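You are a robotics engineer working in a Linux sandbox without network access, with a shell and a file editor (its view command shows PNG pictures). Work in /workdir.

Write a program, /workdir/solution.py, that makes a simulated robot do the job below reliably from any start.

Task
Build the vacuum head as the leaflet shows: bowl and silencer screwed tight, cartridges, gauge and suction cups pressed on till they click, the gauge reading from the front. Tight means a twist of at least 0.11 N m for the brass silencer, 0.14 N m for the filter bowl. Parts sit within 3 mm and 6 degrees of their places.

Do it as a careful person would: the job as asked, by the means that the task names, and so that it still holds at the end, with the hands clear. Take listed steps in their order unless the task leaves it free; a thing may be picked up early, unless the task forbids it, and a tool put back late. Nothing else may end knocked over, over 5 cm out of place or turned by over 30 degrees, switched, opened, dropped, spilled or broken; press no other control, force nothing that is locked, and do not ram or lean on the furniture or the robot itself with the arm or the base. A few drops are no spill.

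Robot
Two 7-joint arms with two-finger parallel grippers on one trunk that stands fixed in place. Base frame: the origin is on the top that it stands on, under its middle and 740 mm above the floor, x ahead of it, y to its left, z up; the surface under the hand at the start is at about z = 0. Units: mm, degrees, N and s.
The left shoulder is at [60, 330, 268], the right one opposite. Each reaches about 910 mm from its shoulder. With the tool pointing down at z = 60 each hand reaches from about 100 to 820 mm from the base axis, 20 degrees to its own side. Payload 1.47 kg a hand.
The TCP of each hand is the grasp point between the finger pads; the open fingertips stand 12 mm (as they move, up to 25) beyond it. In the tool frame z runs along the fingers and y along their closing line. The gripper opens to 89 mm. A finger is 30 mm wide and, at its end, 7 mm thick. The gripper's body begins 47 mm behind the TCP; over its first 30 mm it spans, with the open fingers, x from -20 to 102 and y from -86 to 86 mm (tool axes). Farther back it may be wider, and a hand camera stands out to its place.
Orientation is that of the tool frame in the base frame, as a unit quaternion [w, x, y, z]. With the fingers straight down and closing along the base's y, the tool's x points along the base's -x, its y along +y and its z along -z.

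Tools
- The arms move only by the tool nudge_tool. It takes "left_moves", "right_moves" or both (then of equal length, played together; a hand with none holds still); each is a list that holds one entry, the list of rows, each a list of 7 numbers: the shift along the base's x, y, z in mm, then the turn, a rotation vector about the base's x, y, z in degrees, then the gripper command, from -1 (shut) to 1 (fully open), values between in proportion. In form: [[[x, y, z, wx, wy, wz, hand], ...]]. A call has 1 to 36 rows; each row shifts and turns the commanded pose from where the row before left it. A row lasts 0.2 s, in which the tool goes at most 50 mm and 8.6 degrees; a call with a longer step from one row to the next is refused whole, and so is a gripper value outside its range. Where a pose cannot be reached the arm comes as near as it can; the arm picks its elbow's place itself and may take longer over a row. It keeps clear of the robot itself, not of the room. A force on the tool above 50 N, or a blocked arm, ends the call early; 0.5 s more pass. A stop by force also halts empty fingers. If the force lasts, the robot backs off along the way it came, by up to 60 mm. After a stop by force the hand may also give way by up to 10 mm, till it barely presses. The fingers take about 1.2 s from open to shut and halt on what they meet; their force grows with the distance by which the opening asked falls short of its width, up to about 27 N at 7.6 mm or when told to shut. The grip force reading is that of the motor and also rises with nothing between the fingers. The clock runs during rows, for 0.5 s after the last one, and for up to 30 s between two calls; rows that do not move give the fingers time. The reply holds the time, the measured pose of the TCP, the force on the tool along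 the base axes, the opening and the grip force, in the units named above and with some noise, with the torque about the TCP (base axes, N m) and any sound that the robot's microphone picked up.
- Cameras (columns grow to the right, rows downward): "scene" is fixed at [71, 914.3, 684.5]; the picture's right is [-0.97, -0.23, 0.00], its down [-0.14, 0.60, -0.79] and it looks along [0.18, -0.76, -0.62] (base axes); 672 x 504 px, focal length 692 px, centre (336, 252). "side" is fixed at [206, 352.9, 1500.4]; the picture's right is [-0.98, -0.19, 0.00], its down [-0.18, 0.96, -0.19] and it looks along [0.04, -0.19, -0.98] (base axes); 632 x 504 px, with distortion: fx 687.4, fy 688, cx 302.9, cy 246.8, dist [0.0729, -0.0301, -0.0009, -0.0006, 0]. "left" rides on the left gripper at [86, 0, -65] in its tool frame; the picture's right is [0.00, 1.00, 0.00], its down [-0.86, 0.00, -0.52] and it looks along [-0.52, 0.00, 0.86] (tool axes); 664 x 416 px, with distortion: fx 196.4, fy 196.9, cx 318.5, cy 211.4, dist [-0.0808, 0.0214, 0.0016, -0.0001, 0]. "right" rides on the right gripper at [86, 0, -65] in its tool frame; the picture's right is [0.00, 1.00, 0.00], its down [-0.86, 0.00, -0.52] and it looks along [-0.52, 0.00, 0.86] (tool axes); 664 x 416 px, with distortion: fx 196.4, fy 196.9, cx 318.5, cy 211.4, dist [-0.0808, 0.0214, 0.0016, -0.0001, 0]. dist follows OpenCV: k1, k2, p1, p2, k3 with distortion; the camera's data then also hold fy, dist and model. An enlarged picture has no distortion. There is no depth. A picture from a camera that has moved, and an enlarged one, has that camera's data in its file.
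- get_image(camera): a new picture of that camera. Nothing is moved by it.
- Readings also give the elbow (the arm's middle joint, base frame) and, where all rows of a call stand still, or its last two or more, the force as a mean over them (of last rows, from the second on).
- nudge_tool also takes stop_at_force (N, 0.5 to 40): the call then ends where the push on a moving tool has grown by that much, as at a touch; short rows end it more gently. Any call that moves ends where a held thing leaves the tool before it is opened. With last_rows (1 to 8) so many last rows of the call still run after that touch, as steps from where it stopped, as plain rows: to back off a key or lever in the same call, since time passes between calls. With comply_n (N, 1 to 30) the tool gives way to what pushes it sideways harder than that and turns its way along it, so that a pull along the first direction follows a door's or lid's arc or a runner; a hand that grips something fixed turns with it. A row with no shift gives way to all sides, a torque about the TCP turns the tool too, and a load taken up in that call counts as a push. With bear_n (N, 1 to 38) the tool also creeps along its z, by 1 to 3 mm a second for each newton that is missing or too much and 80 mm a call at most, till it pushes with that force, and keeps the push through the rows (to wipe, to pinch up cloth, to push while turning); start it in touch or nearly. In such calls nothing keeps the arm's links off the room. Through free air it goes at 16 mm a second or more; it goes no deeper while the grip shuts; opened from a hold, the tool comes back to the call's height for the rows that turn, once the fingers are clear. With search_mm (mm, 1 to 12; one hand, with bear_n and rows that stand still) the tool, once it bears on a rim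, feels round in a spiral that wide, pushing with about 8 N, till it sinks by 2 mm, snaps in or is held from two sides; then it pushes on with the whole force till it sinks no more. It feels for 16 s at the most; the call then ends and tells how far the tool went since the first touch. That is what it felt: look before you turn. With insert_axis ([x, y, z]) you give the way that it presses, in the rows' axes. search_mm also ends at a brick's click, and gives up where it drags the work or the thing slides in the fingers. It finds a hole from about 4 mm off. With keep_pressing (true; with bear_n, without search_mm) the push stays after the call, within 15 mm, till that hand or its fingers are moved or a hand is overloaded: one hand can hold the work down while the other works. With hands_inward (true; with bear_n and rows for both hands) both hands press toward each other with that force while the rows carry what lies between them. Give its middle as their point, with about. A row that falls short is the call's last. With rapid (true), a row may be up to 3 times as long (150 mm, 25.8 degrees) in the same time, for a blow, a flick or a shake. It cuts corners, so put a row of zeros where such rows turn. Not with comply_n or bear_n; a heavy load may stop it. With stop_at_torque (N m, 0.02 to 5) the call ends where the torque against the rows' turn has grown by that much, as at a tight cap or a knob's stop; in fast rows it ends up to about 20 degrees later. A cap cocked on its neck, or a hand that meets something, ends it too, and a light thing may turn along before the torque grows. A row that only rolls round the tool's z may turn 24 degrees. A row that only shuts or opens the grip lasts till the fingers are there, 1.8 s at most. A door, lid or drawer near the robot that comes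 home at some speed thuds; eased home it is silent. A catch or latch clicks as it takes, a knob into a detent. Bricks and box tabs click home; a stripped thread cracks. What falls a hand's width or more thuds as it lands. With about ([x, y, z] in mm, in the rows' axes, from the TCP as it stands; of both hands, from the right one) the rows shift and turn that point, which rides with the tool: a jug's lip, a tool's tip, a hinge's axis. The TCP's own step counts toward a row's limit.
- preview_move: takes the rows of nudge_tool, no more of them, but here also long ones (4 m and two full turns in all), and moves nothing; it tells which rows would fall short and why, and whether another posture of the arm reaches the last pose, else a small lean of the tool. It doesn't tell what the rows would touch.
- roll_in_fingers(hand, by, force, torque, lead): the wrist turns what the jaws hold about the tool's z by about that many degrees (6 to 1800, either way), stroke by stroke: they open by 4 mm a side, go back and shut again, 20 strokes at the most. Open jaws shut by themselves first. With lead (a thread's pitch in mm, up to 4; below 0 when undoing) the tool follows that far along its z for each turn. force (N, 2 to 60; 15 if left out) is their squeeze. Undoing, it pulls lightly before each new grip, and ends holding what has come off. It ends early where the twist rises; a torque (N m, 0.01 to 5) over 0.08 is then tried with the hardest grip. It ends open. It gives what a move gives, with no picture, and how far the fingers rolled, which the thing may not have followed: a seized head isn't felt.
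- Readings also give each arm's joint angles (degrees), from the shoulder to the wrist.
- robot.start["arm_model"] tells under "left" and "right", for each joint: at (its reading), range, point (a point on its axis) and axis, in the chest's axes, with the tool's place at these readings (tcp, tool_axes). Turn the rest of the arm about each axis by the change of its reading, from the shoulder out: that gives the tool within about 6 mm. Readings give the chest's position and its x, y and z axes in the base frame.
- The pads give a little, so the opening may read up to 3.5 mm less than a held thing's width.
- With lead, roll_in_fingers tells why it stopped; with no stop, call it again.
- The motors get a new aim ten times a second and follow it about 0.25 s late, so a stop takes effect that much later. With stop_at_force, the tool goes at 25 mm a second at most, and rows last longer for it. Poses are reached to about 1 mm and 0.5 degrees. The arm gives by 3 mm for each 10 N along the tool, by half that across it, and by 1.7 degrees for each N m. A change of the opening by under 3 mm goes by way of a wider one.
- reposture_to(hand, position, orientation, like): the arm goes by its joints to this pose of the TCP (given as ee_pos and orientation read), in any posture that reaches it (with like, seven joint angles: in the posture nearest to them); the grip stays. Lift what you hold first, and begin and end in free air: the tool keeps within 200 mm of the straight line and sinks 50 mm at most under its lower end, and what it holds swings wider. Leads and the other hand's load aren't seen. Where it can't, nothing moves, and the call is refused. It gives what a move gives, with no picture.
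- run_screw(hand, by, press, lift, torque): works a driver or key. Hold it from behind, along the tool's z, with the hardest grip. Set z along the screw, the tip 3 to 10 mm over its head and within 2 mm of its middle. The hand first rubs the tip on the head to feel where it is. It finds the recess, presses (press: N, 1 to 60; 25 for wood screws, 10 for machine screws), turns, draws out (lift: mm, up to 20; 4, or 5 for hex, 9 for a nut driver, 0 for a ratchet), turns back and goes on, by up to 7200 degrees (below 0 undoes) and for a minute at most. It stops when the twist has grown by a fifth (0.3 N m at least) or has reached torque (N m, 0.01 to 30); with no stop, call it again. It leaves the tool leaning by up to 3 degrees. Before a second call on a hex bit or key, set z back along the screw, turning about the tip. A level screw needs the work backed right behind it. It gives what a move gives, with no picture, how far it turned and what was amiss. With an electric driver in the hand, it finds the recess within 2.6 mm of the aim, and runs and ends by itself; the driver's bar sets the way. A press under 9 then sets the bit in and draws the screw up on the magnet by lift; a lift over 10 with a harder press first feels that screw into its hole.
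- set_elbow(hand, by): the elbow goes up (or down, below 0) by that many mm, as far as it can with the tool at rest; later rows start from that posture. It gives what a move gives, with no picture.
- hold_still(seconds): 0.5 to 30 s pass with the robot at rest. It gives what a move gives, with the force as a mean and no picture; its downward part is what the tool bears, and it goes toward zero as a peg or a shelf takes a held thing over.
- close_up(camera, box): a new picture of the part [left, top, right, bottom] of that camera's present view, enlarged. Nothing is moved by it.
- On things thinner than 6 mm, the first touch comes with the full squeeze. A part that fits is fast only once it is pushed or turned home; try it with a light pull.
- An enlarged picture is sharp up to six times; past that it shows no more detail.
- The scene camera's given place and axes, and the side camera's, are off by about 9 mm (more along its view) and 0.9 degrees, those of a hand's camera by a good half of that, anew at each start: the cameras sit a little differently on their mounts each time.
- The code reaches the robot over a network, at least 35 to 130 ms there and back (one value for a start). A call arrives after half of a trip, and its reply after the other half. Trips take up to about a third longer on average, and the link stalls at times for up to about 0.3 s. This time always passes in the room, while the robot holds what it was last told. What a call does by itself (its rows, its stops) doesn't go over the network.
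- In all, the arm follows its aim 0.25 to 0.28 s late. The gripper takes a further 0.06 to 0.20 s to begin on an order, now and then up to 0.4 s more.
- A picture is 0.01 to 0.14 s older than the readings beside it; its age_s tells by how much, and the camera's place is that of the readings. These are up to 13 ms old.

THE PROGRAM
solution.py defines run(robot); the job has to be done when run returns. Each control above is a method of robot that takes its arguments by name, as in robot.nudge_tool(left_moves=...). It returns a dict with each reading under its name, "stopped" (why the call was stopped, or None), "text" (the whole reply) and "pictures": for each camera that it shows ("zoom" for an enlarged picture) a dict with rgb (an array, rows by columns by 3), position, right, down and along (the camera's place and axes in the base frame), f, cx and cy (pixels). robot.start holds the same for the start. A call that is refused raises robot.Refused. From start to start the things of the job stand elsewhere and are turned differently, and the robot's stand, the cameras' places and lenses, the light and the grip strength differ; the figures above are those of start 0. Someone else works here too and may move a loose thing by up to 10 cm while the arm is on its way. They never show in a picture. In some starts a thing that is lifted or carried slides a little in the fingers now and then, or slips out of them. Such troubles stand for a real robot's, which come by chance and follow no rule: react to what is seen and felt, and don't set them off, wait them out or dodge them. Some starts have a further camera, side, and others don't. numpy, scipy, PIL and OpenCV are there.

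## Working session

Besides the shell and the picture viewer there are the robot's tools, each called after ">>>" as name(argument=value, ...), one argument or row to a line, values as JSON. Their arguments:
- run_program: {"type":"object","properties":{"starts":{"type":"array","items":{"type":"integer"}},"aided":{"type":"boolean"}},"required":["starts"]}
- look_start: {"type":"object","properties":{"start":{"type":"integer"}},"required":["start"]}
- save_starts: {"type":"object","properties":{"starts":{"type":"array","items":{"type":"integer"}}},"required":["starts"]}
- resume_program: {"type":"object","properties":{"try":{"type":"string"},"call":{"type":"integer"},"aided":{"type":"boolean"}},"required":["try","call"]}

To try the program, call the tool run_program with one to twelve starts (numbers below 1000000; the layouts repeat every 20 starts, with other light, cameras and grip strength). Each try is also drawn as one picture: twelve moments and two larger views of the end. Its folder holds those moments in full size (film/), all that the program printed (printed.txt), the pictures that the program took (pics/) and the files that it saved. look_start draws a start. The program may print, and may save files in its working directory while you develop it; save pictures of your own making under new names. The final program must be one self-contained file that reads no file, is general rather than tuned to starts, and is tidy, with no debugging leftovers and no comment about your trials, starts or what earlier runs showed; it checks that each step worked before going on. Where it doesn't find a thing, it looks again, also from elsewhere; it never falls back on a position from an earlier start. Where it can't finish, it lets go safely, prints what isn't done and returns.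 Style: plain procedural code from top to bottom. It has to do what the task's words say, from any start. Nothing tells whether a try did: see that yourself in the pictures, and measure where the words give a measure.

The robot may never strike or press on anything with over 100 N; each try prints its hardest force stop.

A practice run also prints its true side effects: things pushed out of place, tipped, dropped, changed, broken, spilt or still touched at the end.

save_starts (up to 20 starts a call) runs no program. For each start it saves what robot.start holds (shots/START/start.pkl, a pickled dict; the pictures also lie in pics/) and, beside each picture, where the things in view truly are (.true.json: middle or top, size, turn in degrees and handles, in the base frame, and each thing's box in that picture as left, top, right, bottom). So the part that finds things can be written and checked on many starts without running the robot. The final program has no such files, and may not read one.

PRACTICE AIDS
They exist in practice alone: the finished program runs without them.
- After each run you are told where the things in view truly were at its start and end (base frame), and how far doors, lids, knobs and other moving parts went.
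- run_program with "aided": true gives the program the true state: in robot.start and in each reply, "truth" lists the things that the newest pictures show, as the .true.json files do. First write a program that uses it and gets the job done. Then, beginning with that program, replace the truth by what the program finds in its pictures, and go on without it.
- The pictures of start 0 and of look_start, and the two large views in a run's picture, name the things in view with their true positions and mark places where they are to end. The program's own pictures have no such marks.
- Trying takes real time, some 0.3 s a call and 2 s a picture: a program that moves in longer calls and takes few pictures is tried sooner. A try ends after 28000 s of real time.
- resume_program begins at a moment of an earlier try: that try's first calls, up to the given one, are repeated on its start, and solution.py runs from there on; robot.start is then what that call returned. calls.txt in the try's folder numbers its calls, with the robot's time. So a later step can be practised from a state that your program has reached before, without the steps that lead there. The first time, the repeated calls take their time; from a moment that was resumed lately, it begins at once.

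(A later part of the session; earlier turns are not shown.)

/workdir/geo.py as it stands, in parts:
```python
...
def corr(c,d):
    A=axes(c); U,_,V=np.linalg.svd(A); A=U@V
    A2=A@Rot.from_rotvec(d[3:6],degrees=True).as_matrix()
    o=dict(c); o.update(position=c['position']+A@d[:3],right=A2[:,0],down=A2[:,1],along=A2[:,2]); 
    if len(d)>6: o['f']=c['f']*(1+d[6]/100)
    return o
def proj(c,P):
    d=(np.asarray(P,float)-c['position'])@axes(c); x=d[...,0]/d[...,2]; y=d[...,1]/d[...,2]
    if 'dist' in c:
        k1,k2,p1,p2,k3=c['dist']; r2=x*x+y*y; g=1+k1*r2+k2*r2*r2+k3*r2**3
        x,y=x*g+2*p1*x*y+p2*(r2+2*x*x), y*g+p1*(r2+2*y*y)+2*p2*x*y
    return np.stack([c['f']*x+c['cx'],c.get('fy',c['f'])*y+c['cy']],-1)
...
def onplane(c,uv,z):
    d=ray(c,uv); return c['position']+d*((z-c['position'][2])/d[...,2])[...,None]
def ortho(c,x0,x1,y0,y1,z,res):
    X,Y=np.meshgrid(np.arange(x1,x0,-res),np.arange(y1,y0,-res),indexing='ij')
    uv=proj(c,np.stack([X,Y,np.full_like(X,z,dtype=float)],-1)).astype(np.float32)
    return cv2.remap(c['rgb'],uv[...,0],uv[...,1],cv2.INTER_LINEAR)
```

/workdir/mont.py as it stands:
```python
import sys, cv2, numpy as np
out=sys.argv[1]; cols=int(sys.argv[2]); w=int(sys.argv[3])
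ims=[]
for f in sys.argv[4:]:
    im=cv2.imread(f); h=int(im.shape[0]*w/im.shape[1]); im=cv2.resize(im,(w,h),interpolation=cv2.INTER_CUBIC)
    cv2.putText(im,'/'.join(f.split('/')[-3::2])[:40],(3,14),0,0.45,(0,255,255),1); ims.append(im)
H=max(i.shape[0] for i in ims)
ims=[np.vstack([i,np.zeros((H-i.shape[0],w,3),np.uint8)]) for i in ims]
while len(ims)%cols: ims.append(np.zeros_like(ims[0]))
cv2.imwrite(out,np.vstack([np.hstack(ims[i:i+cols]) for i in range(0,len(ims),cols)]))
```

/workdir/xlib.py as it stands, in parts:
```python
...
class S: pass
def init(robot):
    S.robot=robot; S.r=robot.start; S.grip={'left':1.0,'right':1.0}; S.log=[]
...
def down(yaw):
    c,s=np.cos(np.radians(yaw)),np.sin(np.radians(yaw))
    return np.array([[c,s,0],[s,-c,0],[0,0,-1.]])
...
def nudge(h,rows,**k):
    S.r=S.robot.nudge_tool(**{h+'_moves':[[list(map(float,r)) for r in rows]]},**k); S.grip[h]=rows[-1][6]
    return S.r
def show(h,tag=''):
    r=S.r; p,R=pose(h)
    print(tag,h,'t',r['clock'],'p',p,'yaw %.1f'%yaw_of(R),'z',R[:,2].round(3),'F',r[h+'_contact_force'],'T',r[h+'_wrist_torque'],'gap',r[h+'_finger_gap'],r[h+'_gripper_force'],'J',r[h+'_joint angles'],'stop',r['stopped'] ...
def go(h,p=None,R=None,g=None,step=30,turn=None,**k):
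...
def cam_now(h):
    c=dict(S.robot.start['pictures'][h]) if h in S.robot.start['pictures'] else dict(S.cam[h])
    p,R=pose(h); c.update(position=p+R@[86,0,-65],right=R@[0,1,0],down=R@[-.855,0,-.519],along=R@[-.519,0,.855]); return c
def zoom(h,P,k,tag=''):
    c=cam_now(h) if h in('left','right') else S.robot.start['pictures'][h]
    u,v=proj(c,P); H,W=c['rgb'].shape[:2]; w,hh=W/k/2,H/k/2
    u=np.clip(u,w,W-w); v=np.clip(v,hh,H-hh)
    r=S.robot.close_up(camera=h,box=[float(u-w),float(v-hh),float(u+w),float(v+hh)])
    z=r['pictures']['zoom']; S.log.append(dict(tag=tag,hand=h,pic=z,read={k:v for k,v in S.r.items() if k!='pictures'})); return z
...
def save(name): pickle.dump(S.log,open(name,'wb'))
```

>>> run_program(
  starts=[0],
)

```text
start 0: the program ran to its end; ended at 168 s after 113 calls; force stops 0; side effects: none; picture: runs/004_start0/film.png
truly, at the start (base frame, mm): filter element middle [210.0, 363.0, 18.0], turned 31.0 degrees; orange buffer sleeve middle [120.0, 239.0, 20.0], turned -164.0 degrees; orange buffer sleeve middle [345.0, 479.0, 20.0], turned -87.0 degrees; orange buffer sleeve middle [400.0, 305.0, 20.0], turned -50.0 degrees; orange buffer sleeve middle [515.0, 383.0, 20.0], turned -85.0 degrees; tie bar middle [214.0, 236.0, 6.0], turned -127.0 degrees; tie bar middle [173.0, -147.0, 6.0], turned 153.0 degrees; ejector cartridge middle [223.0, 128.0, 26.0], turned -90.0 degrees; ejector cartridge middle [223.0, 80.0, 26.0], turned -90.0 degrees; brass silencer middle [223.0, 32.0, 34.0], turned -90.0 degrees; vacuum gauge middle [223.0, -24.0, 27.0], turned -90.0 degrees; filter bowl middle [467.0, 285.0, 22.0], turned 103.0 degrees; blue suction cup middle [275.0, -190.0, 21.0], turned -88.0 degrees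; blue suction cup middle [388.0, -215.0, 21.0], turned -104.0 degrees; blue suction cup middle [470.0, -187.0, 21.0], turned 101.0 degrees; blue suction cup middle [563.0, -272.0, 21.0], turned -41.0 degrees
truly, at the end (base frame, mm): filter element middle [210.0, 363.0, 18.0], turned 31.0 degrees; orange buffer sleeve middle [120.0, 239.0, 20.0], turned -164.0 degrees; orange buffer sleeve middle [345.0, 479.0, 20.0], turned -87.0 degrees; orange buffer sleeve middle [400.0, 305.0, 20.0], turned -50.0 degrees; orange buffer sleeve middle [515.0, 383.0, 20.0], turned -85.0 degrees; tie bar middle [214.0, 236.0, 6.0], turned -127.0 degrees; tie bar middle [173.0, -147.0, 6.0], turned 153.0 degrees; ejector cartridge middle [223.0, 128.0, 26.0], turned -90.0 degrees; ejector cartridge middle [223.0, 80.0, 26.0], turned -90.0 degrees; brass silencer middle [223.0, 32.0, 34.0], turned -90.0 degrees; vacuum gauge middle [223.0, -24.0, 27.0], turned -90.0 degrees; filter bowl middle [467.0, 285.0, 22.0], turned 103.0 degrees; blue suction cup middle [275.0, -190.0, 21.0], turned -88.0 degrees; blue suction cup middle [388.0, -215.0, 21.0], turned -104.0 degrees; blue suction cup middle [470.0, -187.0, 21.0], turned 101.0 degrees; blue suction cup middle [563.0, -272.0, 21.0], turned -41.0 degrees
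ine, as far along as the tool got
touch 55 left t 102.7 p [249.2 560.6  22.1] yaw -90.2 z [ 0.     0.003 -1.   ] F [0.4, 0.4, 1.2] T [0.03, -0.03, -0.04] gap 54.9 0.0 J [27.5, -33.5, -90.1, 158.9, -61.8, 38.8, -97.3] stop stopped in row 20 (left hand): the force on the tool changed by as much as was asked; the commanded pose now lies on the row's line, as far along as the tool got
touch 45 left t 110.0 p [250.1 559.7  23.5] yaw -90.2 z [ 0.     0.003 -1.   ] F [-0.4, 0.7, 0.4] T [0.01, -0.02, -0.01] gap 44.7 0.3 J [27.1, -33.2, -89.2, 159.1, -61.1, 38.8, -97.5] stop stopped in row 19 (left hand): the force on the tool changed by as much as was asked; the commanded pose now lies on the row's line, as far along as the tool got
touch 35 left t 117.0 p [249.8 560.1  24.7] yaw -90.2 z [ 0.     0.003 -1.   ] F [-0.7, -0.1, 0.1] T [0.03, 0.0, -0.01] gap 34.7 0.0 J [26.6, -33.0, -88.7, 159.1, -60.6, 38.7, -98.0] stop stopped in row 17 (left hand): the force on the tool changed by as much as was asked; the commanded pose now lies on the row's line, as far along as the tool got
touch 22 left t 123.8 p [249.8 560.5  25.3] yaw -90.2 z [ 0.     0.003 -1.   ] F [0.0, 0.3, -1.3] T [-0.02, -0.01, 0.03] gap 21.9 0.0 J [26.5, -32.7, -88.5, 159.1, -60.1, 38.6, -98.2] stop stopped in row 16 (left hand): the force on the tool changed by as much as was asked; the commanded pose now lies on the row's line, as far along as the tool got
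touch 10 left t 130.8 p [250.6 559.1  25.3] yaw -90.2 z [ 0.     0.003 -1.   ] F [-1.4, 0.7, 0.7] T [0.01, 0.0, -0.01] gap 10.1 0.0 J [26.5, -32.3, -88.3, 159.2, -59.8, 38.2, -98.2] stop stopped in row 17 (left hand): the force on the tool changed by as much as was asked; the commanded pose now lies on the row's line, as far along as the tool got
touch 0 left t 137.4 p [249.5 560.7  24.3] yaw -90.2 z [ 0.     0.003 -1.   ] F [0.0, 0.0, -0.1] T [0.02, 0.01, -0.02] gap 0.2 22.4 J [26.6, -31.9, -88.7, 159.2, -59.6, 37.8, -98.6] stop stopped in row 18 (left hand): the force on the tool changed by as much as was asked; the commanded pose now lies on the row's line, as far along as the tool got
 left t 144.3 p [350.5 148.8 299.6] yaw -179.9 z [ 0.  0. -1.] F [0.0, -0.4, 0.2] T [0.01, 0.01, -0.02] gap 88.7 0.0 J [67.6, -31.0, -28.1, 130.1, -14.4, 78.2, -133.9] stop None
 right t 149.2 p [ 351.  -119.1  280.9] yaw 90.2 z [ 0.001  0.767 -0.641] F [0.6, -0.1, 0.1] T [-0.02, 0.02, -0.01] gap 88.8 0.1 J [39.5, -38.5, -24.8, 152.7, 41.2, 53.6, -95.2] stop None
```

```bash
cd /workdir; R=$(ls -d runs/* | tail -1); cut -c1-230 $R/printed.txt | grep -v "^right_\|^left_\|^chest"; python3 mont.py /tmp/a.png 3 664 $(ls $R/pics/*.png | tail -9)
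```

```text
first [360.7  50.8 201. ] [-0.08  0.08  0.  ] 5.6
hold [360.8  50.9 201.1] [-0.08  0.24  0.  ] 6.7
hold [360.8  50.9 201.1] [-0.08  0.24  0.  ] 7.7
zero [360.8  50.9 201.1] [-0.08  0.24  0.  ] 8.5
zero [360.8  50.9 201.1] [-0.08  0.24  0.  ] 9.2
x+0.3 [360.8  50.9 201.1] [-0.08  0.24  0.  ] 10.0
x+0.3 [360.7  51.1 200.1] [-0.08  0.24  0.  ] 10.7
x+0.3 [360.7  51.1 200.2] [-0.08  0.24  0.  ] 11.4
x+0.3 [361.9  49.9 200. ] [-0.08  0.24  0.  ] 12.2
x+0.6 [361.8  49.9 200.1] [-0.08  0.08  0.  ] 12.9
x+0.6 [362.9  50.3 199.7] [-0.08  0.24  0.  ] 13.7
x+1.0 [364.   50.6 200. ] [-0.08  0.24  0.  ] 14.4
x+1.0 [364.2  50.6 200.1] [-0.08  0.08 -0.16] 15.2
x-1.0 [364.1  50.9 200.9] [-0.08  0.08  0.  ] 15.9
x-1.0 [362.6  50.4 200.8] [-0.08  0.08 -0.16] 16.7
x+2.0 [364.6  51.1 200.4] [-0.08  0.24  0.  ] 17.4
x+2.0 [366.2  50.8 200.3] [-0.08  0.24  0.  ] 18.2
x-4.0 [362.4  51.  200.8] [-0.24  0.08 -0.16] 19.0
x+5.0 [367.9  50.4 200.3] [-0.08  0.24  0.  ] 19.7
x-5.0 [362.6  50.1 200.5] [-0.24  0.08 -0.16] 20.5
z+10.0 [363.3  50.6 211. ] [-0.24  0.08  0.  ] 22.2
z+10.0 [362.8  50.5 220.6] [-0.08  0.08  0.  ] 23.7
z-10.0 [362.7  51.1 210.6] [-0.08  0.24  0.  ] 25.3
z-10.0 [362.1  50.4 200.7] [-0.08  0.08  0.  ] 26.8
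z+10.0 wait [362.7  49.6 210. ] [-0.08  0.24  0.  ] 29.2
z-10.0 wait [362.3  50.5 200.9] [-0.08  0.24  0.  ] 31.5
corr [358.7  49.2 196.7] [ 0.16 -0.16 -0.08] 33.8
corr [360.6  49.5 201.6] [ 0.08 -0.24 -0.08] 34.6
corr [360.3  50.9 199.9] [ 0.    0.32 -0.16] 35.3
corr [359.8  50.7 200.2] [ 0.08 -0.24  0.4 ] 36.1
corr [361.2  48.2 200.9] [-0.   -0.16  0.16] 38.4
corr [360.   50.9 199.6] [-0.08  0.24 -0.32] 39.1
corr [360.3  49.6 199.2] [-0.16  0.32  0.16] 39.9
corr [360.   50.8 200.2] [-0.   -0.16  0.16] 40.6
corr [358.6  49.5 197.7] [ 0.24 -0.08 -0.32] 42.9
corr [360.6  50.3 201. ] [ 0.16 -0.16  0.08] 43.7
corr [359.9  50.  199.9] [-0.16  0.16  0.16] 44.5
corr [359.8  49.9 199.8] [-0.08  0.08  0.16] 45.2
touch 89 left t 86.8 p [250.  560.5  12.2] yaw -90.0 z [ 0.     0.003 -1.   ] F [-0.5, -0.2, 0.9] T [0.02, -0.03, -0.01] gap 88.9 0.1 J [31.4, -33.9, -94.7, 158.4, -65.0, 38.0, -94.9] stop stopped in row 30 (left hand): the force 
clock: 86.8
left joints allow a turn about the tool's z of: [80.0, -310.0]
stopped in row 30 (left hand): the force on the tool changed by as much as was asked; the commanded pose now lies on the row's line, as far along as the tool got
touch 70 left t 95.1 p [251.2 559.4  18.8] yaw -90.2 z [ 0.     0.003 -1.   ] F [0.0, 1.1, 0.6] T [-0.01, 0.02, -0.02] gap 69.9 0.1 J [29.3, -33.6, -91.7, 158.7, -62.9, 38.5, -96.2] stop stopped in row 24 (left hand): the force on
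touch 55 left t 102.7 p [249.2 560.6  22.1] yaw -90.2 z [ 0.     0.003 -1.   ] F [0.4, 0.4, 1.2] T [0.03, -0.03, -0.04] gap 54.9 0.0 J [27.5, -33.5, -90.1, 158.9, -61.8, 38.8, -97.3] stop stopped in row 20 (left hand): the force o
touch 45 left t 110.0 p [250.1 559.7  23.5] yaw -90.2 z [ 0.     0.003 -1.   ] F [-0.4, 0.7, 0.4] T [0.01, -0.02, -0.01] gap 44.7 0.3 J [27.1, -33.2, -89.2, 159.1, -61.1, 38.8, -97.5] stop stopped in row 19 (left hand): the force 
touch 35 left t 117.0 p [249.8 560.1  24.7] yaw -90.2 z [ 0.     0.003 -1.   ] F [-0.7, -0.1, 0.1] T [0.03, 0.0, -0.01] gap 34.7 0.0 J [26.6, -33.0, -88.7, 159.1, -60.6, 38.7, -98.0] stop stopped in row 17 (left hand): the force o
touch 22 left t 123.8 p [249.8 560.5  25.3] yaw -90.2 z [ 0.     0.003 -1.   ] F [0.0, 0.3, -1.3] T [-0.02, -0.01, 0.03] gap 21.9 0.0 J [26.5, -32.7, -88.5, 159.1, -60.1, 38.6, -98.2] stop stopped in row 16 (left hand): the force 
touch 10 left t 130.8 p [250.6 559.1  25.3] yaw -90.2 z [ 0.     0.003 -1.   ] F [-1.4, 0.7, 0.7] T [0.01, 0.0, -0.01] gap 10.1 0.0 J [26.5, -32.3, -88.3, 159.2, -59.8, 38.2, -98.2] stop stopped in row 17 (left hand): the force on
touch 0 left t 137.4 p [249.5 560.7  24.3] yaw -90.2 z [ 0.     0.003 -1.   ] F [0.0, 0.0, -0.1] T [0.02, 0.01, -0.02] gap 0.2 22.4 J [26.6, -31.9, -88.7, 159.2, -59.6, 37.8, -98.6] stop stopped in row 18 (left hand): the force on
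 left t 144.3 p [350.5 148.8 299.6] yaw -179.9 z [ 0.  0. -1.] F [0.0, -0.4, 0.2] T [0.01, 0.01, -0.02] gap 88.7 0.0 J [67.6, -31.0, -28.1, 130.1, -14.4, 78.2, -133.9] stop None
 right t 149.2 p [ 351.  -119.1  280.9] yaw 90.2 z [ 0.001  0.767 -0.641] F [0.6, -0.1, 0.1] T [-0.02, 0.02, -0.01] gap 88.8 0.1 J [39.5, -38.5, -24.8, 152.7, 41.2, 53.6, -95.2] stop None
```

View /tmp/a.png

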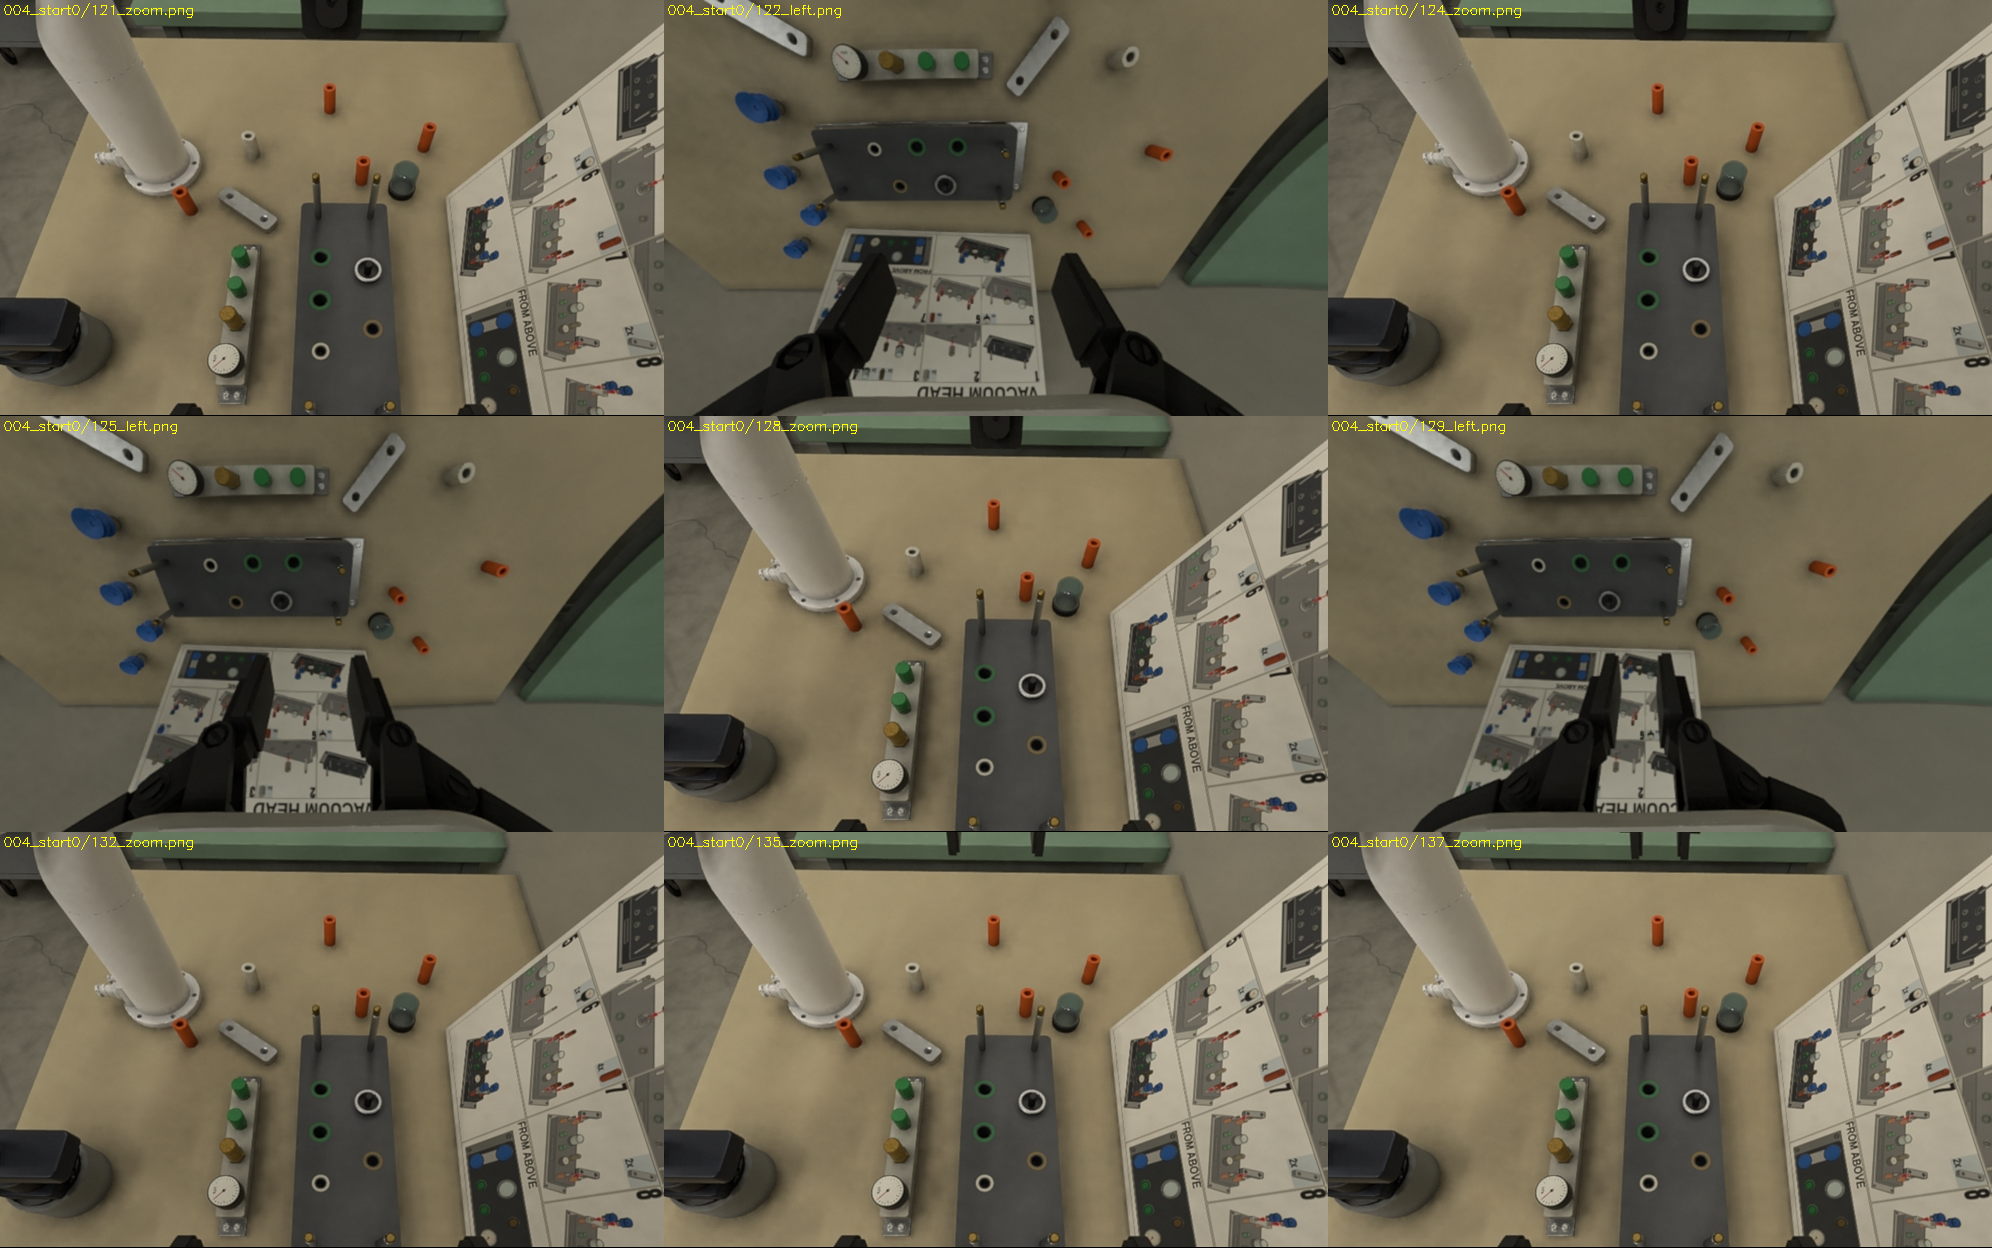

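```bash
cd /workdir
cat > /tmp/t.py <<'E'
import sys; sys.path.insert(0,'/workdir')
from geo import *
L=pickle.load(open('runs/004_start0/log.pkl','rb'))
Z=[l['pic'] for l in L if l['tag'][0]=='t']
d=np.array([2.2,6.03,2.23,0.62,1.08,-0.18]); P=np.array([[338.8,-14.3,55],[336.8,53.2,55],[336.7,116.8,55],[402.3,14.4,55],[398.5,94,62]])
R=np.array([10.5,13.5,13.5,12,17.5])
for it in range(6):
    obs=[]
    for i,c in enumerate(Z):
        cc=corr(c,d); im=c['rgb'].astype(float)
        for k in range(5):
            th=np.linspace(0,2*np.pi,48,endpoint=False); w=3.5 if it<3 else 1.5; rr=np.arange(-w,w+.01,.1)+R[k]
            pts=P[k]+np.stack([np.cos(th)[:,None]*rr,np.sin(th)[:,None]*rr,0*th[:,None]*rr],-1)
            uv=proj(cc,pts)
            if uv.min()<1 or uv[...,0].max()>662 or uv[...,1].max()>413: continue
            v=map_coordinates(im[...,1 if k!=3 else 0],[uv[...,1],uv[...,0]],order=1)
            g=-gaussian_filter1d(v,2,axis=1,order=1); j=np.clip(g.argmax(1),1,len(rr)-2); a=np.arange(48)
            o=.5*(g[a,j-1]-g[a,j+1])/(g[a,j-1]-2*g[a,j]+g[a,j+1]-1e-9); r=rr[j]+.1*np.clip(o,-1,1)
            obs.append((i,k,proj(cc,P[k]+np.stack([np.cos(th)*r,np.sin(th)*r,0*r],-1))))
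    def res(p):
        PP=p[7:22].reshape(5,3); RR=p[22:]
        C=[corr(c,p[:7]) for c in Z]
        return np.concatenate([(np.linalg.norm(onplane(C[i],uv,PP[k,2])-PP[k],axis=1)-RR[k])*(.2 if k==4 else 1) for i,k,uv in obs]+[p[:7]*[.02,.02,.02,.2,.2,.2,0.01]])
    s=least_squares(res,np.r_[d[:6],0,P.ravel(),R],loss='soft_l1',f_scale=.15); d=s.x[:7]; P=s.x[7:22].reshape(5,3); R=s.x[22:]
    print(d.round(3),R.round(2),np.std(s.fun).round(3)); 
print(P.round(2))
print([(i,k,round(float(np.std(s.fun[n*48:n*48+48])),2)) for n,(i,k,_) in enumerate(obs)])
pickle.dump(d,open('/tmp/d0.pkl','wb'))
L0=pickle.load(open('runs/003_start0/log.pkl','rb'))
Z0=[l['pic'] for l in L0 if 'dist' not in l['pic']]
ims=[]
for c in (Z0[0],Z[5]):
    im=ortho(corr(c,d),280,460,-140,240,P[0,2],.25)
    for x in range(280,461,20): cv2.line(im,(0,(460-x)*4),(30,(460-x)*4),(255,255,0)); cv2.putText(im,str(x),(30,(460-x)*4+4),0,.4,(255,255,0))
    for y in range(-140,241,20): cv2.line(im,((240-y)*4,0),((240-y)*4,20),(255,255,0)); cv2.putText(im,str(y),((240-y)*4-10,32),0,.4,(255,255,0))
    ims.append(im)
cv2.imwrite('/tmp/a.png',np.vstack(ims)[...,::-1])
E
python3 /tmp/t.py
```

```text
[ 1.604  2.067  4.62   0.491  1.338 -0.288  0.41 ] [10.55 13.5  13.51 11.97 17.45] 0.107
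[ 1.547  2.116  4.611  0.502  1.351 -0.291  0.421] [10.56 13.5  13.51 11.97 17.45] 0.106
[ 1.547  2.12   4.603  0.503  1.351 -0.291  0.426] [10.56 13.5  13.51 11.97 17.45] 0.106
[ 1.547  2.12   4.601  0.503  1.351 -0.291  0.426] [10.56 13.5  13.51 11.97 17.46] 0.106
[ 1.547  2.12   4.602  0.502  1.351 -0.291  0.426] [10.56 13.5  13.51 11.97 17.46] 0.106
[ 1.547  2.12   4.602  0.502  1.351 -0.291  0.426] [10.56 13.5  13.51 11.97 17.46] 0.106
[[338.98 -14.55  50.92]
 [336.66  53.21  51.04]
 [336.35 116.93  50.99]
 [402.55  14.68  51.24]
 [398.13  94.2   57.99]]
[(0, 0, 0.03), (0, 1, 0.14), (0, 2, 0.18), (0, 3, 0.06), (0, 4, 0.11), (1, 0, 0.09), (1, 1, 0.11), (1, 2, 0.16), (1, 3, 0.12), (1, 4, 0.07), (2, 0, 0.14), (2, 1, 0.11), (2, 2, 0.13), (2, 3, 0.05), (2, 4, 0.09), (3, 0, 0.06), (3, 1, 0.09), (3, 2, 0.13), (3, 3, 0.08), (3, 4, 0.06), (4, 0, 0.04), (4, 1, 0.08), (4, 2, 0.1), (4, 3, 0.07), (4, 4, 0.1), (5, 0, 0.08), (5, 1, 0.14), (5, 2, 0.15), (5, 3, 0.11), (5, 4, 0.07), (6, 0, 0.1), (6, 1, 0.09), (6, 2, 0.15), (6, 3, 0.05), (6, 4, 0.05), (7, 0, 0.06), (7, 1, 0.08), (7, 2, 0.11), (7, 3, 0.1), (7, 4, 0.08)]
```

View /tmp/a.png

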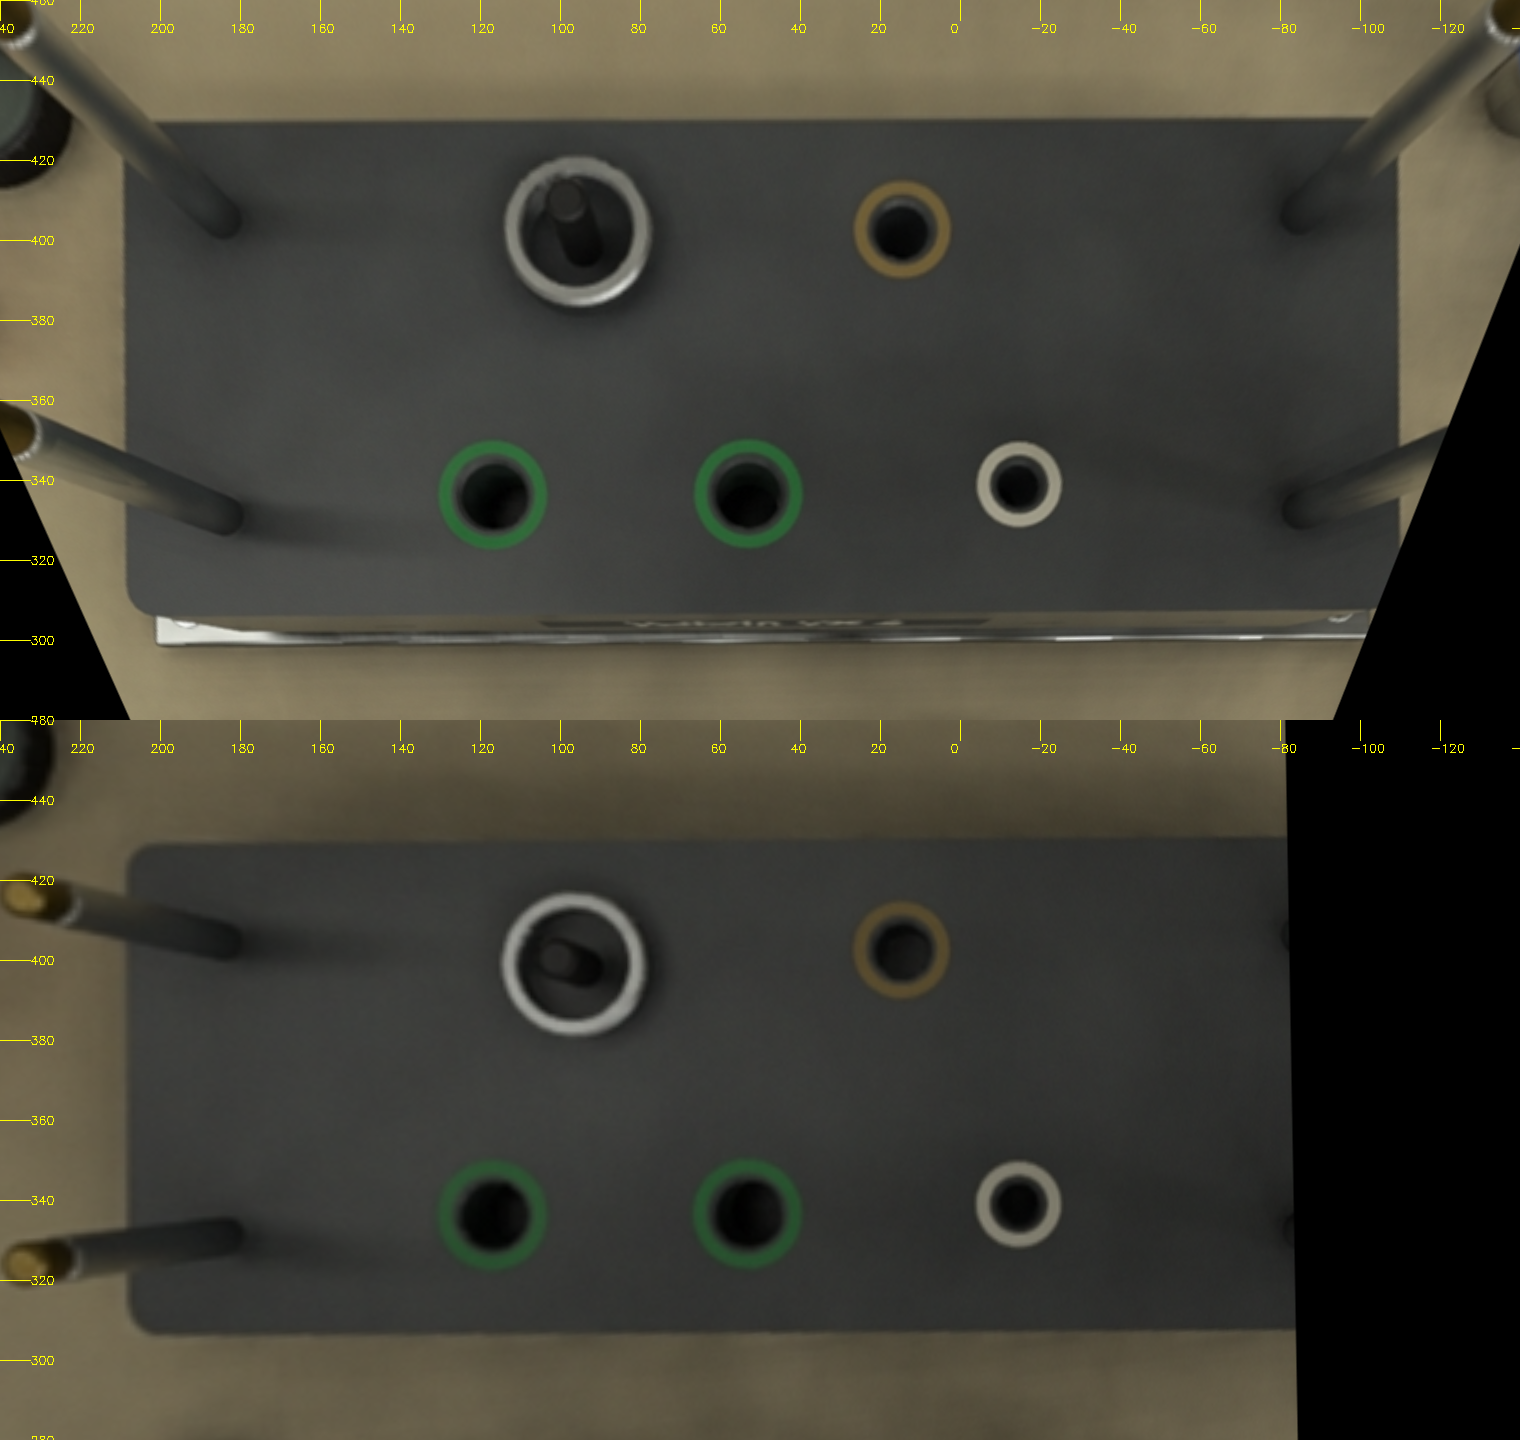

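```bash
cd /workdir
cat > /tmp/body.py <<'E'
def run(robot):
    init(robot)
    T=robot.start['truth']
    def th(n,i=0): return [t for t in T if n in t['name']][i]
    h='left'
    def G(mm): return mm/89*2-1
    def tip(g): return 59.1+np.sqrt(55**2-(g/2-9)**2)+61-150
    go('right',[330,-200,380],down(150)); go('right',R=down(30)); go('right',[330,-200,380],down(-90))
    Rr=Rot.from_rotvec([60,0,0],degrees=True).as_matrix()@down(-90)
    go('right',[330,-100,380],Rr); show('right')
    c=cam_now('right'); print(c['position'],c['along'])
    zc=c['position'][2]
    go(h,[330,150,zc-40],down(270))
    for yaw in (270,180):
        go(h,R=down(yaw))
        for g in (89,30):
            nudge(h,[[0,0,0,0,0,0,G(g)]]*7); zoom('right',[330,150,zc+20],1.15,f'g{yaw}_{g}')
    go(h,R=down(270))
    for n,i,w,zt,yaw in [('element',0,24,20,270),('bowl',0,40,24,270),('silencer',0,20,40,270),('cartridge',0,21,33,270),('gauge',0,40,36,270),('sleeve',2,22,22,270),('cup',0,38,22,270),('bar',0,28,2,None)]:
        t=th(n,i); p=np.array(t['centre'])
        if yaw is None: yaw=t['yaw']+90
        z=zt+tip(w)
        go(h,[p[0],p[1],230],down(yaw),g=G(w+20))
        if n=='cup': go('right',[330,-200,480]); 
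        go(h,[p[0],p[1],z+70]); go(h,[p[0],p[1],z+70]); zoom(h,p,4,'pre_'+n)
        go(h,[p[0],p[1],z+3]); go(h,[p[0],p[1],z]); nudge(h,[[0,0,0,0,0,0,-1]]); show(h,n)
        zoom(h,p,4,'grip_'+n)
        go(h,[p[0],p[1],z+40],step=5); go(h,[p[0],p[1],230]);
        go(h,[330,100,zc+z-p[2]],down(270 if n!='bar' else 330))
        if n=='cup': go('right',[330,-100,380])
        if n=='bar': go(h,R=down(360))
        else: go(h,R=down(270))
        show(h,n); r=zoom('right',[330,100,zc],6 if n!='bar' else 3,'side_'+n); print([t for t in S.robot.hold_still(seconds=.5)['truth'] if n in t['name'] and t['centre'][2]>100])
        if n=='cup': go('right',[330,-200,480])
        go(h,[p[0],p[1],230],down(yaw)); go(h,[p[0],p[1],z+45]); go(h,[p[0],p[1],z+45]); go(h,[p[0],p[1],z-1],step=3,stop_at_force=5); show(h,'back')
        nudge(h,[[0,0,0,0,0,0,G(w+20)]]); go(h,[p[0],p[1],230])
        if n=='cup': go(h,[330,100,230]); go('right',[330,-100,380])
    save('log.pkl')
E
sed -i 's/^    for n,i,w,zt,yaw in \[/    for n,i,w,zt,yaw in [/' /tmp/body.py
python3 - <<'E'
s=open('/tmp/body.py').read()
s=s.replace("""        go(h,[p[0],p[1],230],down(yaw),g=G(w+20))
        if n=='cup': go('right',[330,-200,480]); 
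""","""        if n=='cup': go('right',[330,-420,480]); 
        go(h,[p[0],p[1],230],down(yaw),g=G(w+20))
""").replace("if n=='cup': go('right',[330,-200,480])\n","if n=='cup': go('right',[330,-420,480])\n")
open('/tmp/body.py','w').write(s)
E
cat xlib.py /tmp/body.py > solution.py
```

```text
(no output)
```

>>> run_program(
  starts=[0],
  aided=true,
)

```text
start 0: the program ran to its end; ended at 266 s after 181 calls; force stops 0; side effects: none; picture: runs/005_start0/film.png
truly, at the start (base frame, mm): filter element middle [210.0, 363.0, 18.0], turned 31.0 degrees; orange buffer sleeve middle [120.0, 239.0, 20.0], turned -164.0 degrees; orange buffer sleeve middle [345.0, 479.0, 20.0], turned -87.0 degrees; orange buffer sleeve middle [400.0, 305.0, 20.0], turned -50.0 degrees; orange buffer sleeve middle [515.0, 383.0, 20.0], turned -85.0 degrees; tie bar middle [214.0, 236.0, 6.0], turned -127.0 degrees; tie bar middle [173.0, -147.0, 6.0], turned 153.0 degrees; ejector cartridge middle [223.0, 128.0, 26.0], turned -90.0 degrees; ejector cartridge middle [223.0, 80.0, 26.0], turned -90.0 degrees; brass silencer middle [223.0, 32.0, 34.0], turned -90.0 degrees; vacuum gauge middle [223.0, -24.0, 27.0], turned -90.0 degrees; filter bowl middle [467.0, 285.0, 22.0], turned 103.0 degrees; blue suction cup middle [275.0, -190.0, 21.0], turned -88.0 degrees; blue suction cup middle [388.0, -215.0, 21.0], turned -104.0 degrees; blue suction cup middle [470.0, -187.0, 21.0], turned 101.0 degrees; blue suction cup middle [563.0, -272.0, 21.0], turned -41.0 degrees
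truly, at the end (base frame, mm): filter element middle [210.0, 363.0, 18.0], turned 31.0 degrees; orange buffer sleeve middle [120.0, 239.0, 20.0], turned -164.0 degrees; orange buffer sleeve middle [345.0, 479.0, 20.0], turned -87.0 degrees; orange buffer sleeve middle [400.0, 305.0, 20.0], turned -49.0 degrees; orange buffer sleeve middle [515.0, 383.0, 20.0], turned -85.0 degrees; tie bar middle [215.0, 234.0, 6.0], turned -127.0 degrees; tie bar middle [173.0, -147.0, 6.0], turned 153.0 degrees; ejector cartridge middle [223.0, 127.0, 26.0], turned -91.0 degrees; ejector cartridge middle [223.0, 80.0, 26.0], turned -90.0 degrees; brass silencer middle [224.0, 32.0, 34.0], turned -90.0 degrees; vacuum gauge middle [223.0, -25.0, 27.0], turned -90.0 degrees; filter bowl middle [465.0, 284.0, 22.0], turned 103.0 degrees; blue suction cup middle [276.0, -188.0, 21.0], turned -88.0 degrees; blue suction cup middle [388.0, -215.0, 21.0], turned -104.0 degrees; blue suction cup middle [470.0, -187.0, 21.0], turned 101.0 degrees; blue suction cup middle [563.0, -272.0, 21.0], turned -41.0 degrees
14.6, -26.1, 95.0, -22.6] stop None
[{'name': 'vacuum gauge', 'centre': [330.0, 101.0, 339.0], 'size': [40.0, 40.0, 46.0], 'yaw': -90.0, 'tilt': 0, 'foot_top_z': [316.0, 362.0]}]
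back left t 160.2 p [223.7 -24.4  59.1] yaw -90.0 z [-0.001 -0.001 -1.   ] F [-0.4, -0.6, 0.4] T [0.01, 0.02, 0.0] gap 40.2 27.2 J [124.9, 6.6, -58.6, 145.0, 10.8, 32.1, -32.8] stop None
sleeve left t 171.7 p [399.9 305.2  47.1] yaw -90.1 z [ 0.003  0.006 -1.   ] F [-0.4, 0.2, 1.5] T [0.01, 0.0, -0.01] gap 21.5 27.1 J [89.0, -61.6, -88.5, 148.9, -73.5, 66.8, -35.1] stop None
sleeve left t 178.6 p [331.6 100.6 365.5] yaw -89.9 z [ 0.003  0.006 -1.   ] F [0.5, 0.0, 0.7] T [0.0, -0.01, -0.06] gap 21.5 27.2 J [104.4, -37.3, -43.6, 115.5, -25.0, 93.3, -24.1] stop None
[{'name': 'orange buffer sleeve', 'centre': [332.0, 100.0, 338.0], 'size': [22.0, 22.0, 40.0], 'yaw': -49.0, 'tilt': 0, 'foot_top_z': [318.0, 359.0]}]
back left t 188.0 p [400.2 305.8  47.1] yaw -90.0 z [ 0.001  0.001 -1.   ] F [-0.4, 0.1, 1.8] T [-0.01, 0.02, -0.01] gap 21.5 26.8 J [88.9, -62.3, -88.5, 148.8, -73.7, 67.4, -35.2] stop None
cup left t 204.9 p [ 275.2 -190.9   45.9] yaw -90.0 z [ 0.    -0.003 -1.   ] F [0.5, 0.0, -0.4] T [-0.02, -0.03, -0.02] gap 40.5 26.7 J [82.2, 32.6, -16.3, 105.4, 12.7, 43.7, -30.8] stop None
cup left t 215.6 p [331.7  99.9 363.7] yaw -90.0 z [ 0.    -0.003 -1.   ] F [0.4, -0.3, 0.5] T [0.0, 0.0, 0.0] gap 40.5 26.2 J [75.4, -26.8, -26.5, 117.1, -11.5, 87.2, -38.0] stop None
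[{'name': 'blue suction cup', 'centre': [332.0, 100.0, 339.0], 'size': [41.0, 41.0, 42.0], 'yaw': -88.0, 'tilt': 0, 'foot_top_z': [317.0, 360.0]}]
back left t 228.4 p [ 276.  -189.    46.1] yaw -89.8 z [-0.001  0.004 -1.   ] F [-0.4, 1.5, 2.6] T [0.03, -0.02, -0.03] gap 40.5 26.0 J [82.2, 32.5, -16.4, 105.5, 12.7, 44.1, -30.9] stop None
bar left t 245.5 p [213.4 235.8  26.1] yaw -37.2 z [ 0.001  0.002 -1.   ] F [0.2, 0.3, 0.1] T [-0.06, -0.05, 0.02] gap 27.9 27.4 J [74.5, -69.0, -78.6, 180.7, -79.0, 68.9, 38.1] stop None
bar left t 253.1 p [330.1  99.6 359.3] yaw -0.5 z [ 0. -0. -1.] F [0.2, 0.4, -0.2] T [-0.01, 0.02, 0.02] gap 27.9 26.8 J [99.1, -35.1, -41.2, 117.2, -22.3, 90.7, 62.8] stop None
[{'name': 'tie bar', 'centre': [330.0, 99.0, 339.0], 'size': [28.0, 110.0, 12.0], 'yaw': -90.0, 'tilt': 0, 'foot_top_z': [333.0, 345.0]}]
back left t 262.6 p [214.4 234.6  27.2] yaw -36.8 z [ 0.005  0.003 -1.   ] F [-0.2, 0.5, -1.4] T [0.02, 0.04, 0.04] gap 27.9 27.4 J [75.6, -71.2, -79.4, 180.4, -79.9, 71.2, 39.3] stop None
```

```bash
cd /workdir; R=$(ls -d runs/* | tail -1); cut -c1-250 $R/printed.txt | sed 's/ T \[[^]]*\]//; s/ J \[[^]]*\]//' ; python3 - <<E
import pickle,cv2,numpy as np
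L=pickle.load(open('$R/log.pkl','rb'))
def m(pref,cols,out):
    ims=[l['pic']['rgb'] for l in L if l['tag'].startswith(pref)]
    while len(ims)%cols: ims.append(ims[0]*0)
    cv2.imwrite(out,np.vstack([np.hstack(ims[i:i+cols]) for i in range(0,len(ims),cols)])[...,::-1])
m(('g2','g1'),2,'/tmp/a.png'); m('side',3,'/tmp/b.png')
E
```

```text
 right t 10.8 p [330.3 -99.4 380.1] yaw -90.2 z [ 0.003  0.864 -0.503] F [0.1, -0.3, -0.9] gap 88.8 0.0 stop None
[ 329.97843504 -198.83611389  338.46640958] [0.00316031 1.0000169  0.01849924]
element left t 39.3 p [212.  363.8  75.7] yaw -89.8 z [-0.008 -0.006 -1.   ] F [0.5, 0.6, -0.7] gap 0.2 19.8 stop None
element left t 45.5 p [326.8  98.6 362.4] yaw -89.8 z [-0.     0.003 -1.   ] F [0.0, -0.3, 0.3] gap 0.2 19.5 stop None
[]
back left t 53.4 p [212.  364.5  78.7] yaw -90.3 z [-0.    -0.003 -1.   ] F [-0.2, -0.7, 0.2] gap 0.2 19.9 stop None
bowl left t 65.1 p [467.2 285.2  48. ] yaw -89.7 z [-0.006 -0.    -1.   ] F [0.1, 1.5, -0.5] gap 40.3 26.1 stop None
bowl left t 71.9 p [331.1 101.  363.1] yaw -90.3 z [ 0.003 -0.    -1.   ] F [-0.5, -0.2, 0.5] gap 40.3 25.5 stop None
[{'name': 'filter bowl', 'centre': [331.0, 101.0, 337.0], 'size': [45.0, 45.0, 43.0], 'yaw': 103.0, 'tilt': 0, 'foot_top_z': [315.0, 358.0]}]
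back left t 81.4 p [465.6 284.4  47.9] yaw -89.8 z [-0.003 -0.    -1.   ] F [-0.9, -0.5, 2.0] gap 40.3 26.0 stop None
silencer left t 93.0 p [222.9  32.7  65.4] yaw -89.8 z [-0.003 -0.    -1.   ] F [-0.2, -0.3, -0.4] gap 20.8 27.0 stop None
silencer left t 99.4 p [332.4  97.8 368.9] yaw -89.8 z [ 0.004  0.001 -1.   ] F [0.0, -0.5, -1.0] gap 20.8 27.1 stop None
[{'name': 'brass silencer', 'centre': [333.0, 97.0, 337.0], 'size': [25.0, 22.0, 48.0], 'yaw': -90.0, 'tilt': 0, 'foot_top_z': [313.0, 361.0]}]
back left t 108.7 p [223.6  33.   65.3] yaw -90.4 z [ 0.004  0.001 -1.   ] F [0.6, 0.6, 0.6] gap 20.8 27.5 stop stopped in row 16 (left hand): the force on the tool changed by as 
cartridge left t 118.4 p [222.8 128.4  58.3] yaw -89.8 z [-0.003  0.003 -1.   ] F [0.0, 0.7, 1.0] gap 20.9 26.7 stop None
cartridge left t 124.7 p [332.6 100.7 371. ] yaw -90.0 z [ 0.004  0.001 -1.   ] F [0.6, -0.2, 0.6] gap 20.9 26.8 stop None
[{'name': 'ejector cartridge', 'centre': [333.0, 100.0, 338.0], 'size': [21.0, 21.0, 43.0], 'yaw': -90.0, 'tilt': 0, 'foot_top_z': [317.0, 360.0]}]
back left t 133.5 p [223.  127.4  70.6] yaw -90.0 z [ 0.    -0.003 -1.   ] F [0.4, 2.6, 2.2] gap 20.9 26.9 stop stopped in row 13 (left hand): the force on the tool changed by as mu
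gauge left t 143.9 p [222.5 -23.5  58.9] yaw -90.0 z [ 0.    -0.003 -1.   ] F [0.7, -0.7, 0.7] gap 40.2 26.7 stop None
gauge left t 150.7 p [329.5 101.3 371.2] yaw -90.0 z [-0.001 -0.001 -1.   ] F [0.6, 0.4, -0.5] gap 40.2 27.4 stop None
[{'name': 'vacuum gauge', 'centre': [330.0, 101.0, 339.0], 'size': [40.0, 40.0, 46.0], 'yaw': -90.0, 'tilt': 0, 'foot_top_z': [316.0, 362.0]}]
back left t 160.2 p [223.7 -24.4  59.1] yaw -90.0 z [-0.001 -0.001 -1.   ] F [-0.4, -0.6, 0.4] gap 40.2 27.2 stop None
sleeve left t 171.7 p [399.9 305.2  47.1] yaw -90.1 z [ 0.003  0.006 -1.   ] F [-0.4, 0.2, 1.5] gap 21.5 27.1 stop None
sleeve left t 178.6 p [331.6 100.6 365.5] yaw -89.9 z [ 0.003  0.006 -1.   ] F [0.5, 0.0, 0.7] gap 21.5 27.2 stop None
[{'name': 'orange buffer sleeve', 'centre': [332.0, 100.0, 338.0], 'size': [22.0, 22.0, 40.0], 'yaw': -49.0, 'tilt': 0, 'foot_top_z': [318.0, 359.0]}]
back left t 188.0 p [400.2 305.8  47.1] yaw -90.0 z [ 0.001  0.001 -1.   ] F [-0.4, 0.1, 1.8] gap 21.5 26.8 stop None
cup left t 204.9 p [ 275.2 -190.9   45.9] yaw -90.0 z [ 0.    -0.003 -1.   ] F [0.5, 0.0, -0.4] gap 40.5 26.7 stop None
cup left t 215.6 p [331.7  99.9 363.7] yaw -90.0 z [ 0.    -0.003 -1.   ] F [0.4, -0.3, 0.5] gap 40.5 26.2 stop None
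[{'name': 'blue suction cup', 'centre': [332.0, 100.0, 339.0], 'size': [41.0, 41.0, 42.0], 'yaw': -88.0, 'tilt': 0, 'foot_top_z': [317.0, 360.0]}]
back left t 228.4 p [ 276.  -189.    46.1] yaw -89.8 z [-0.001  0.004 -1.   ] F [-0.4, 1.5, 2.6] gap 40.5 26.0 stop None
bar left t 245.5 p [213.4 235.8  26.1] yaw -37.2 z [ 0.001  0.002 -1.   ] F [0.2, 0.3, 0.1] gap 27.9 27.4 stop None
bar left t 253.1 p [330.1  99.6 359.3] yaw -0.5 z [ 0. -0. -1.] F [0.2, 0.4, -0.2] gap 27.9 26.8 stop None
[{'name': 'tie bar', 'centre': [330.0, 99.0, 339.0], 'size': [28.0, 110.0, 12.0], 'yaw': -90.0, 'tilt': 0, 'foot_top_z': [333.0, 345.0]}]
back left t 262.6 p [214.4 234.6  27.2] yaw -36.8 z [ 0.005  0.003 -1.   ] F [-0.2, 0.5, -1.4] gap 27.9 27.4 stop None
```

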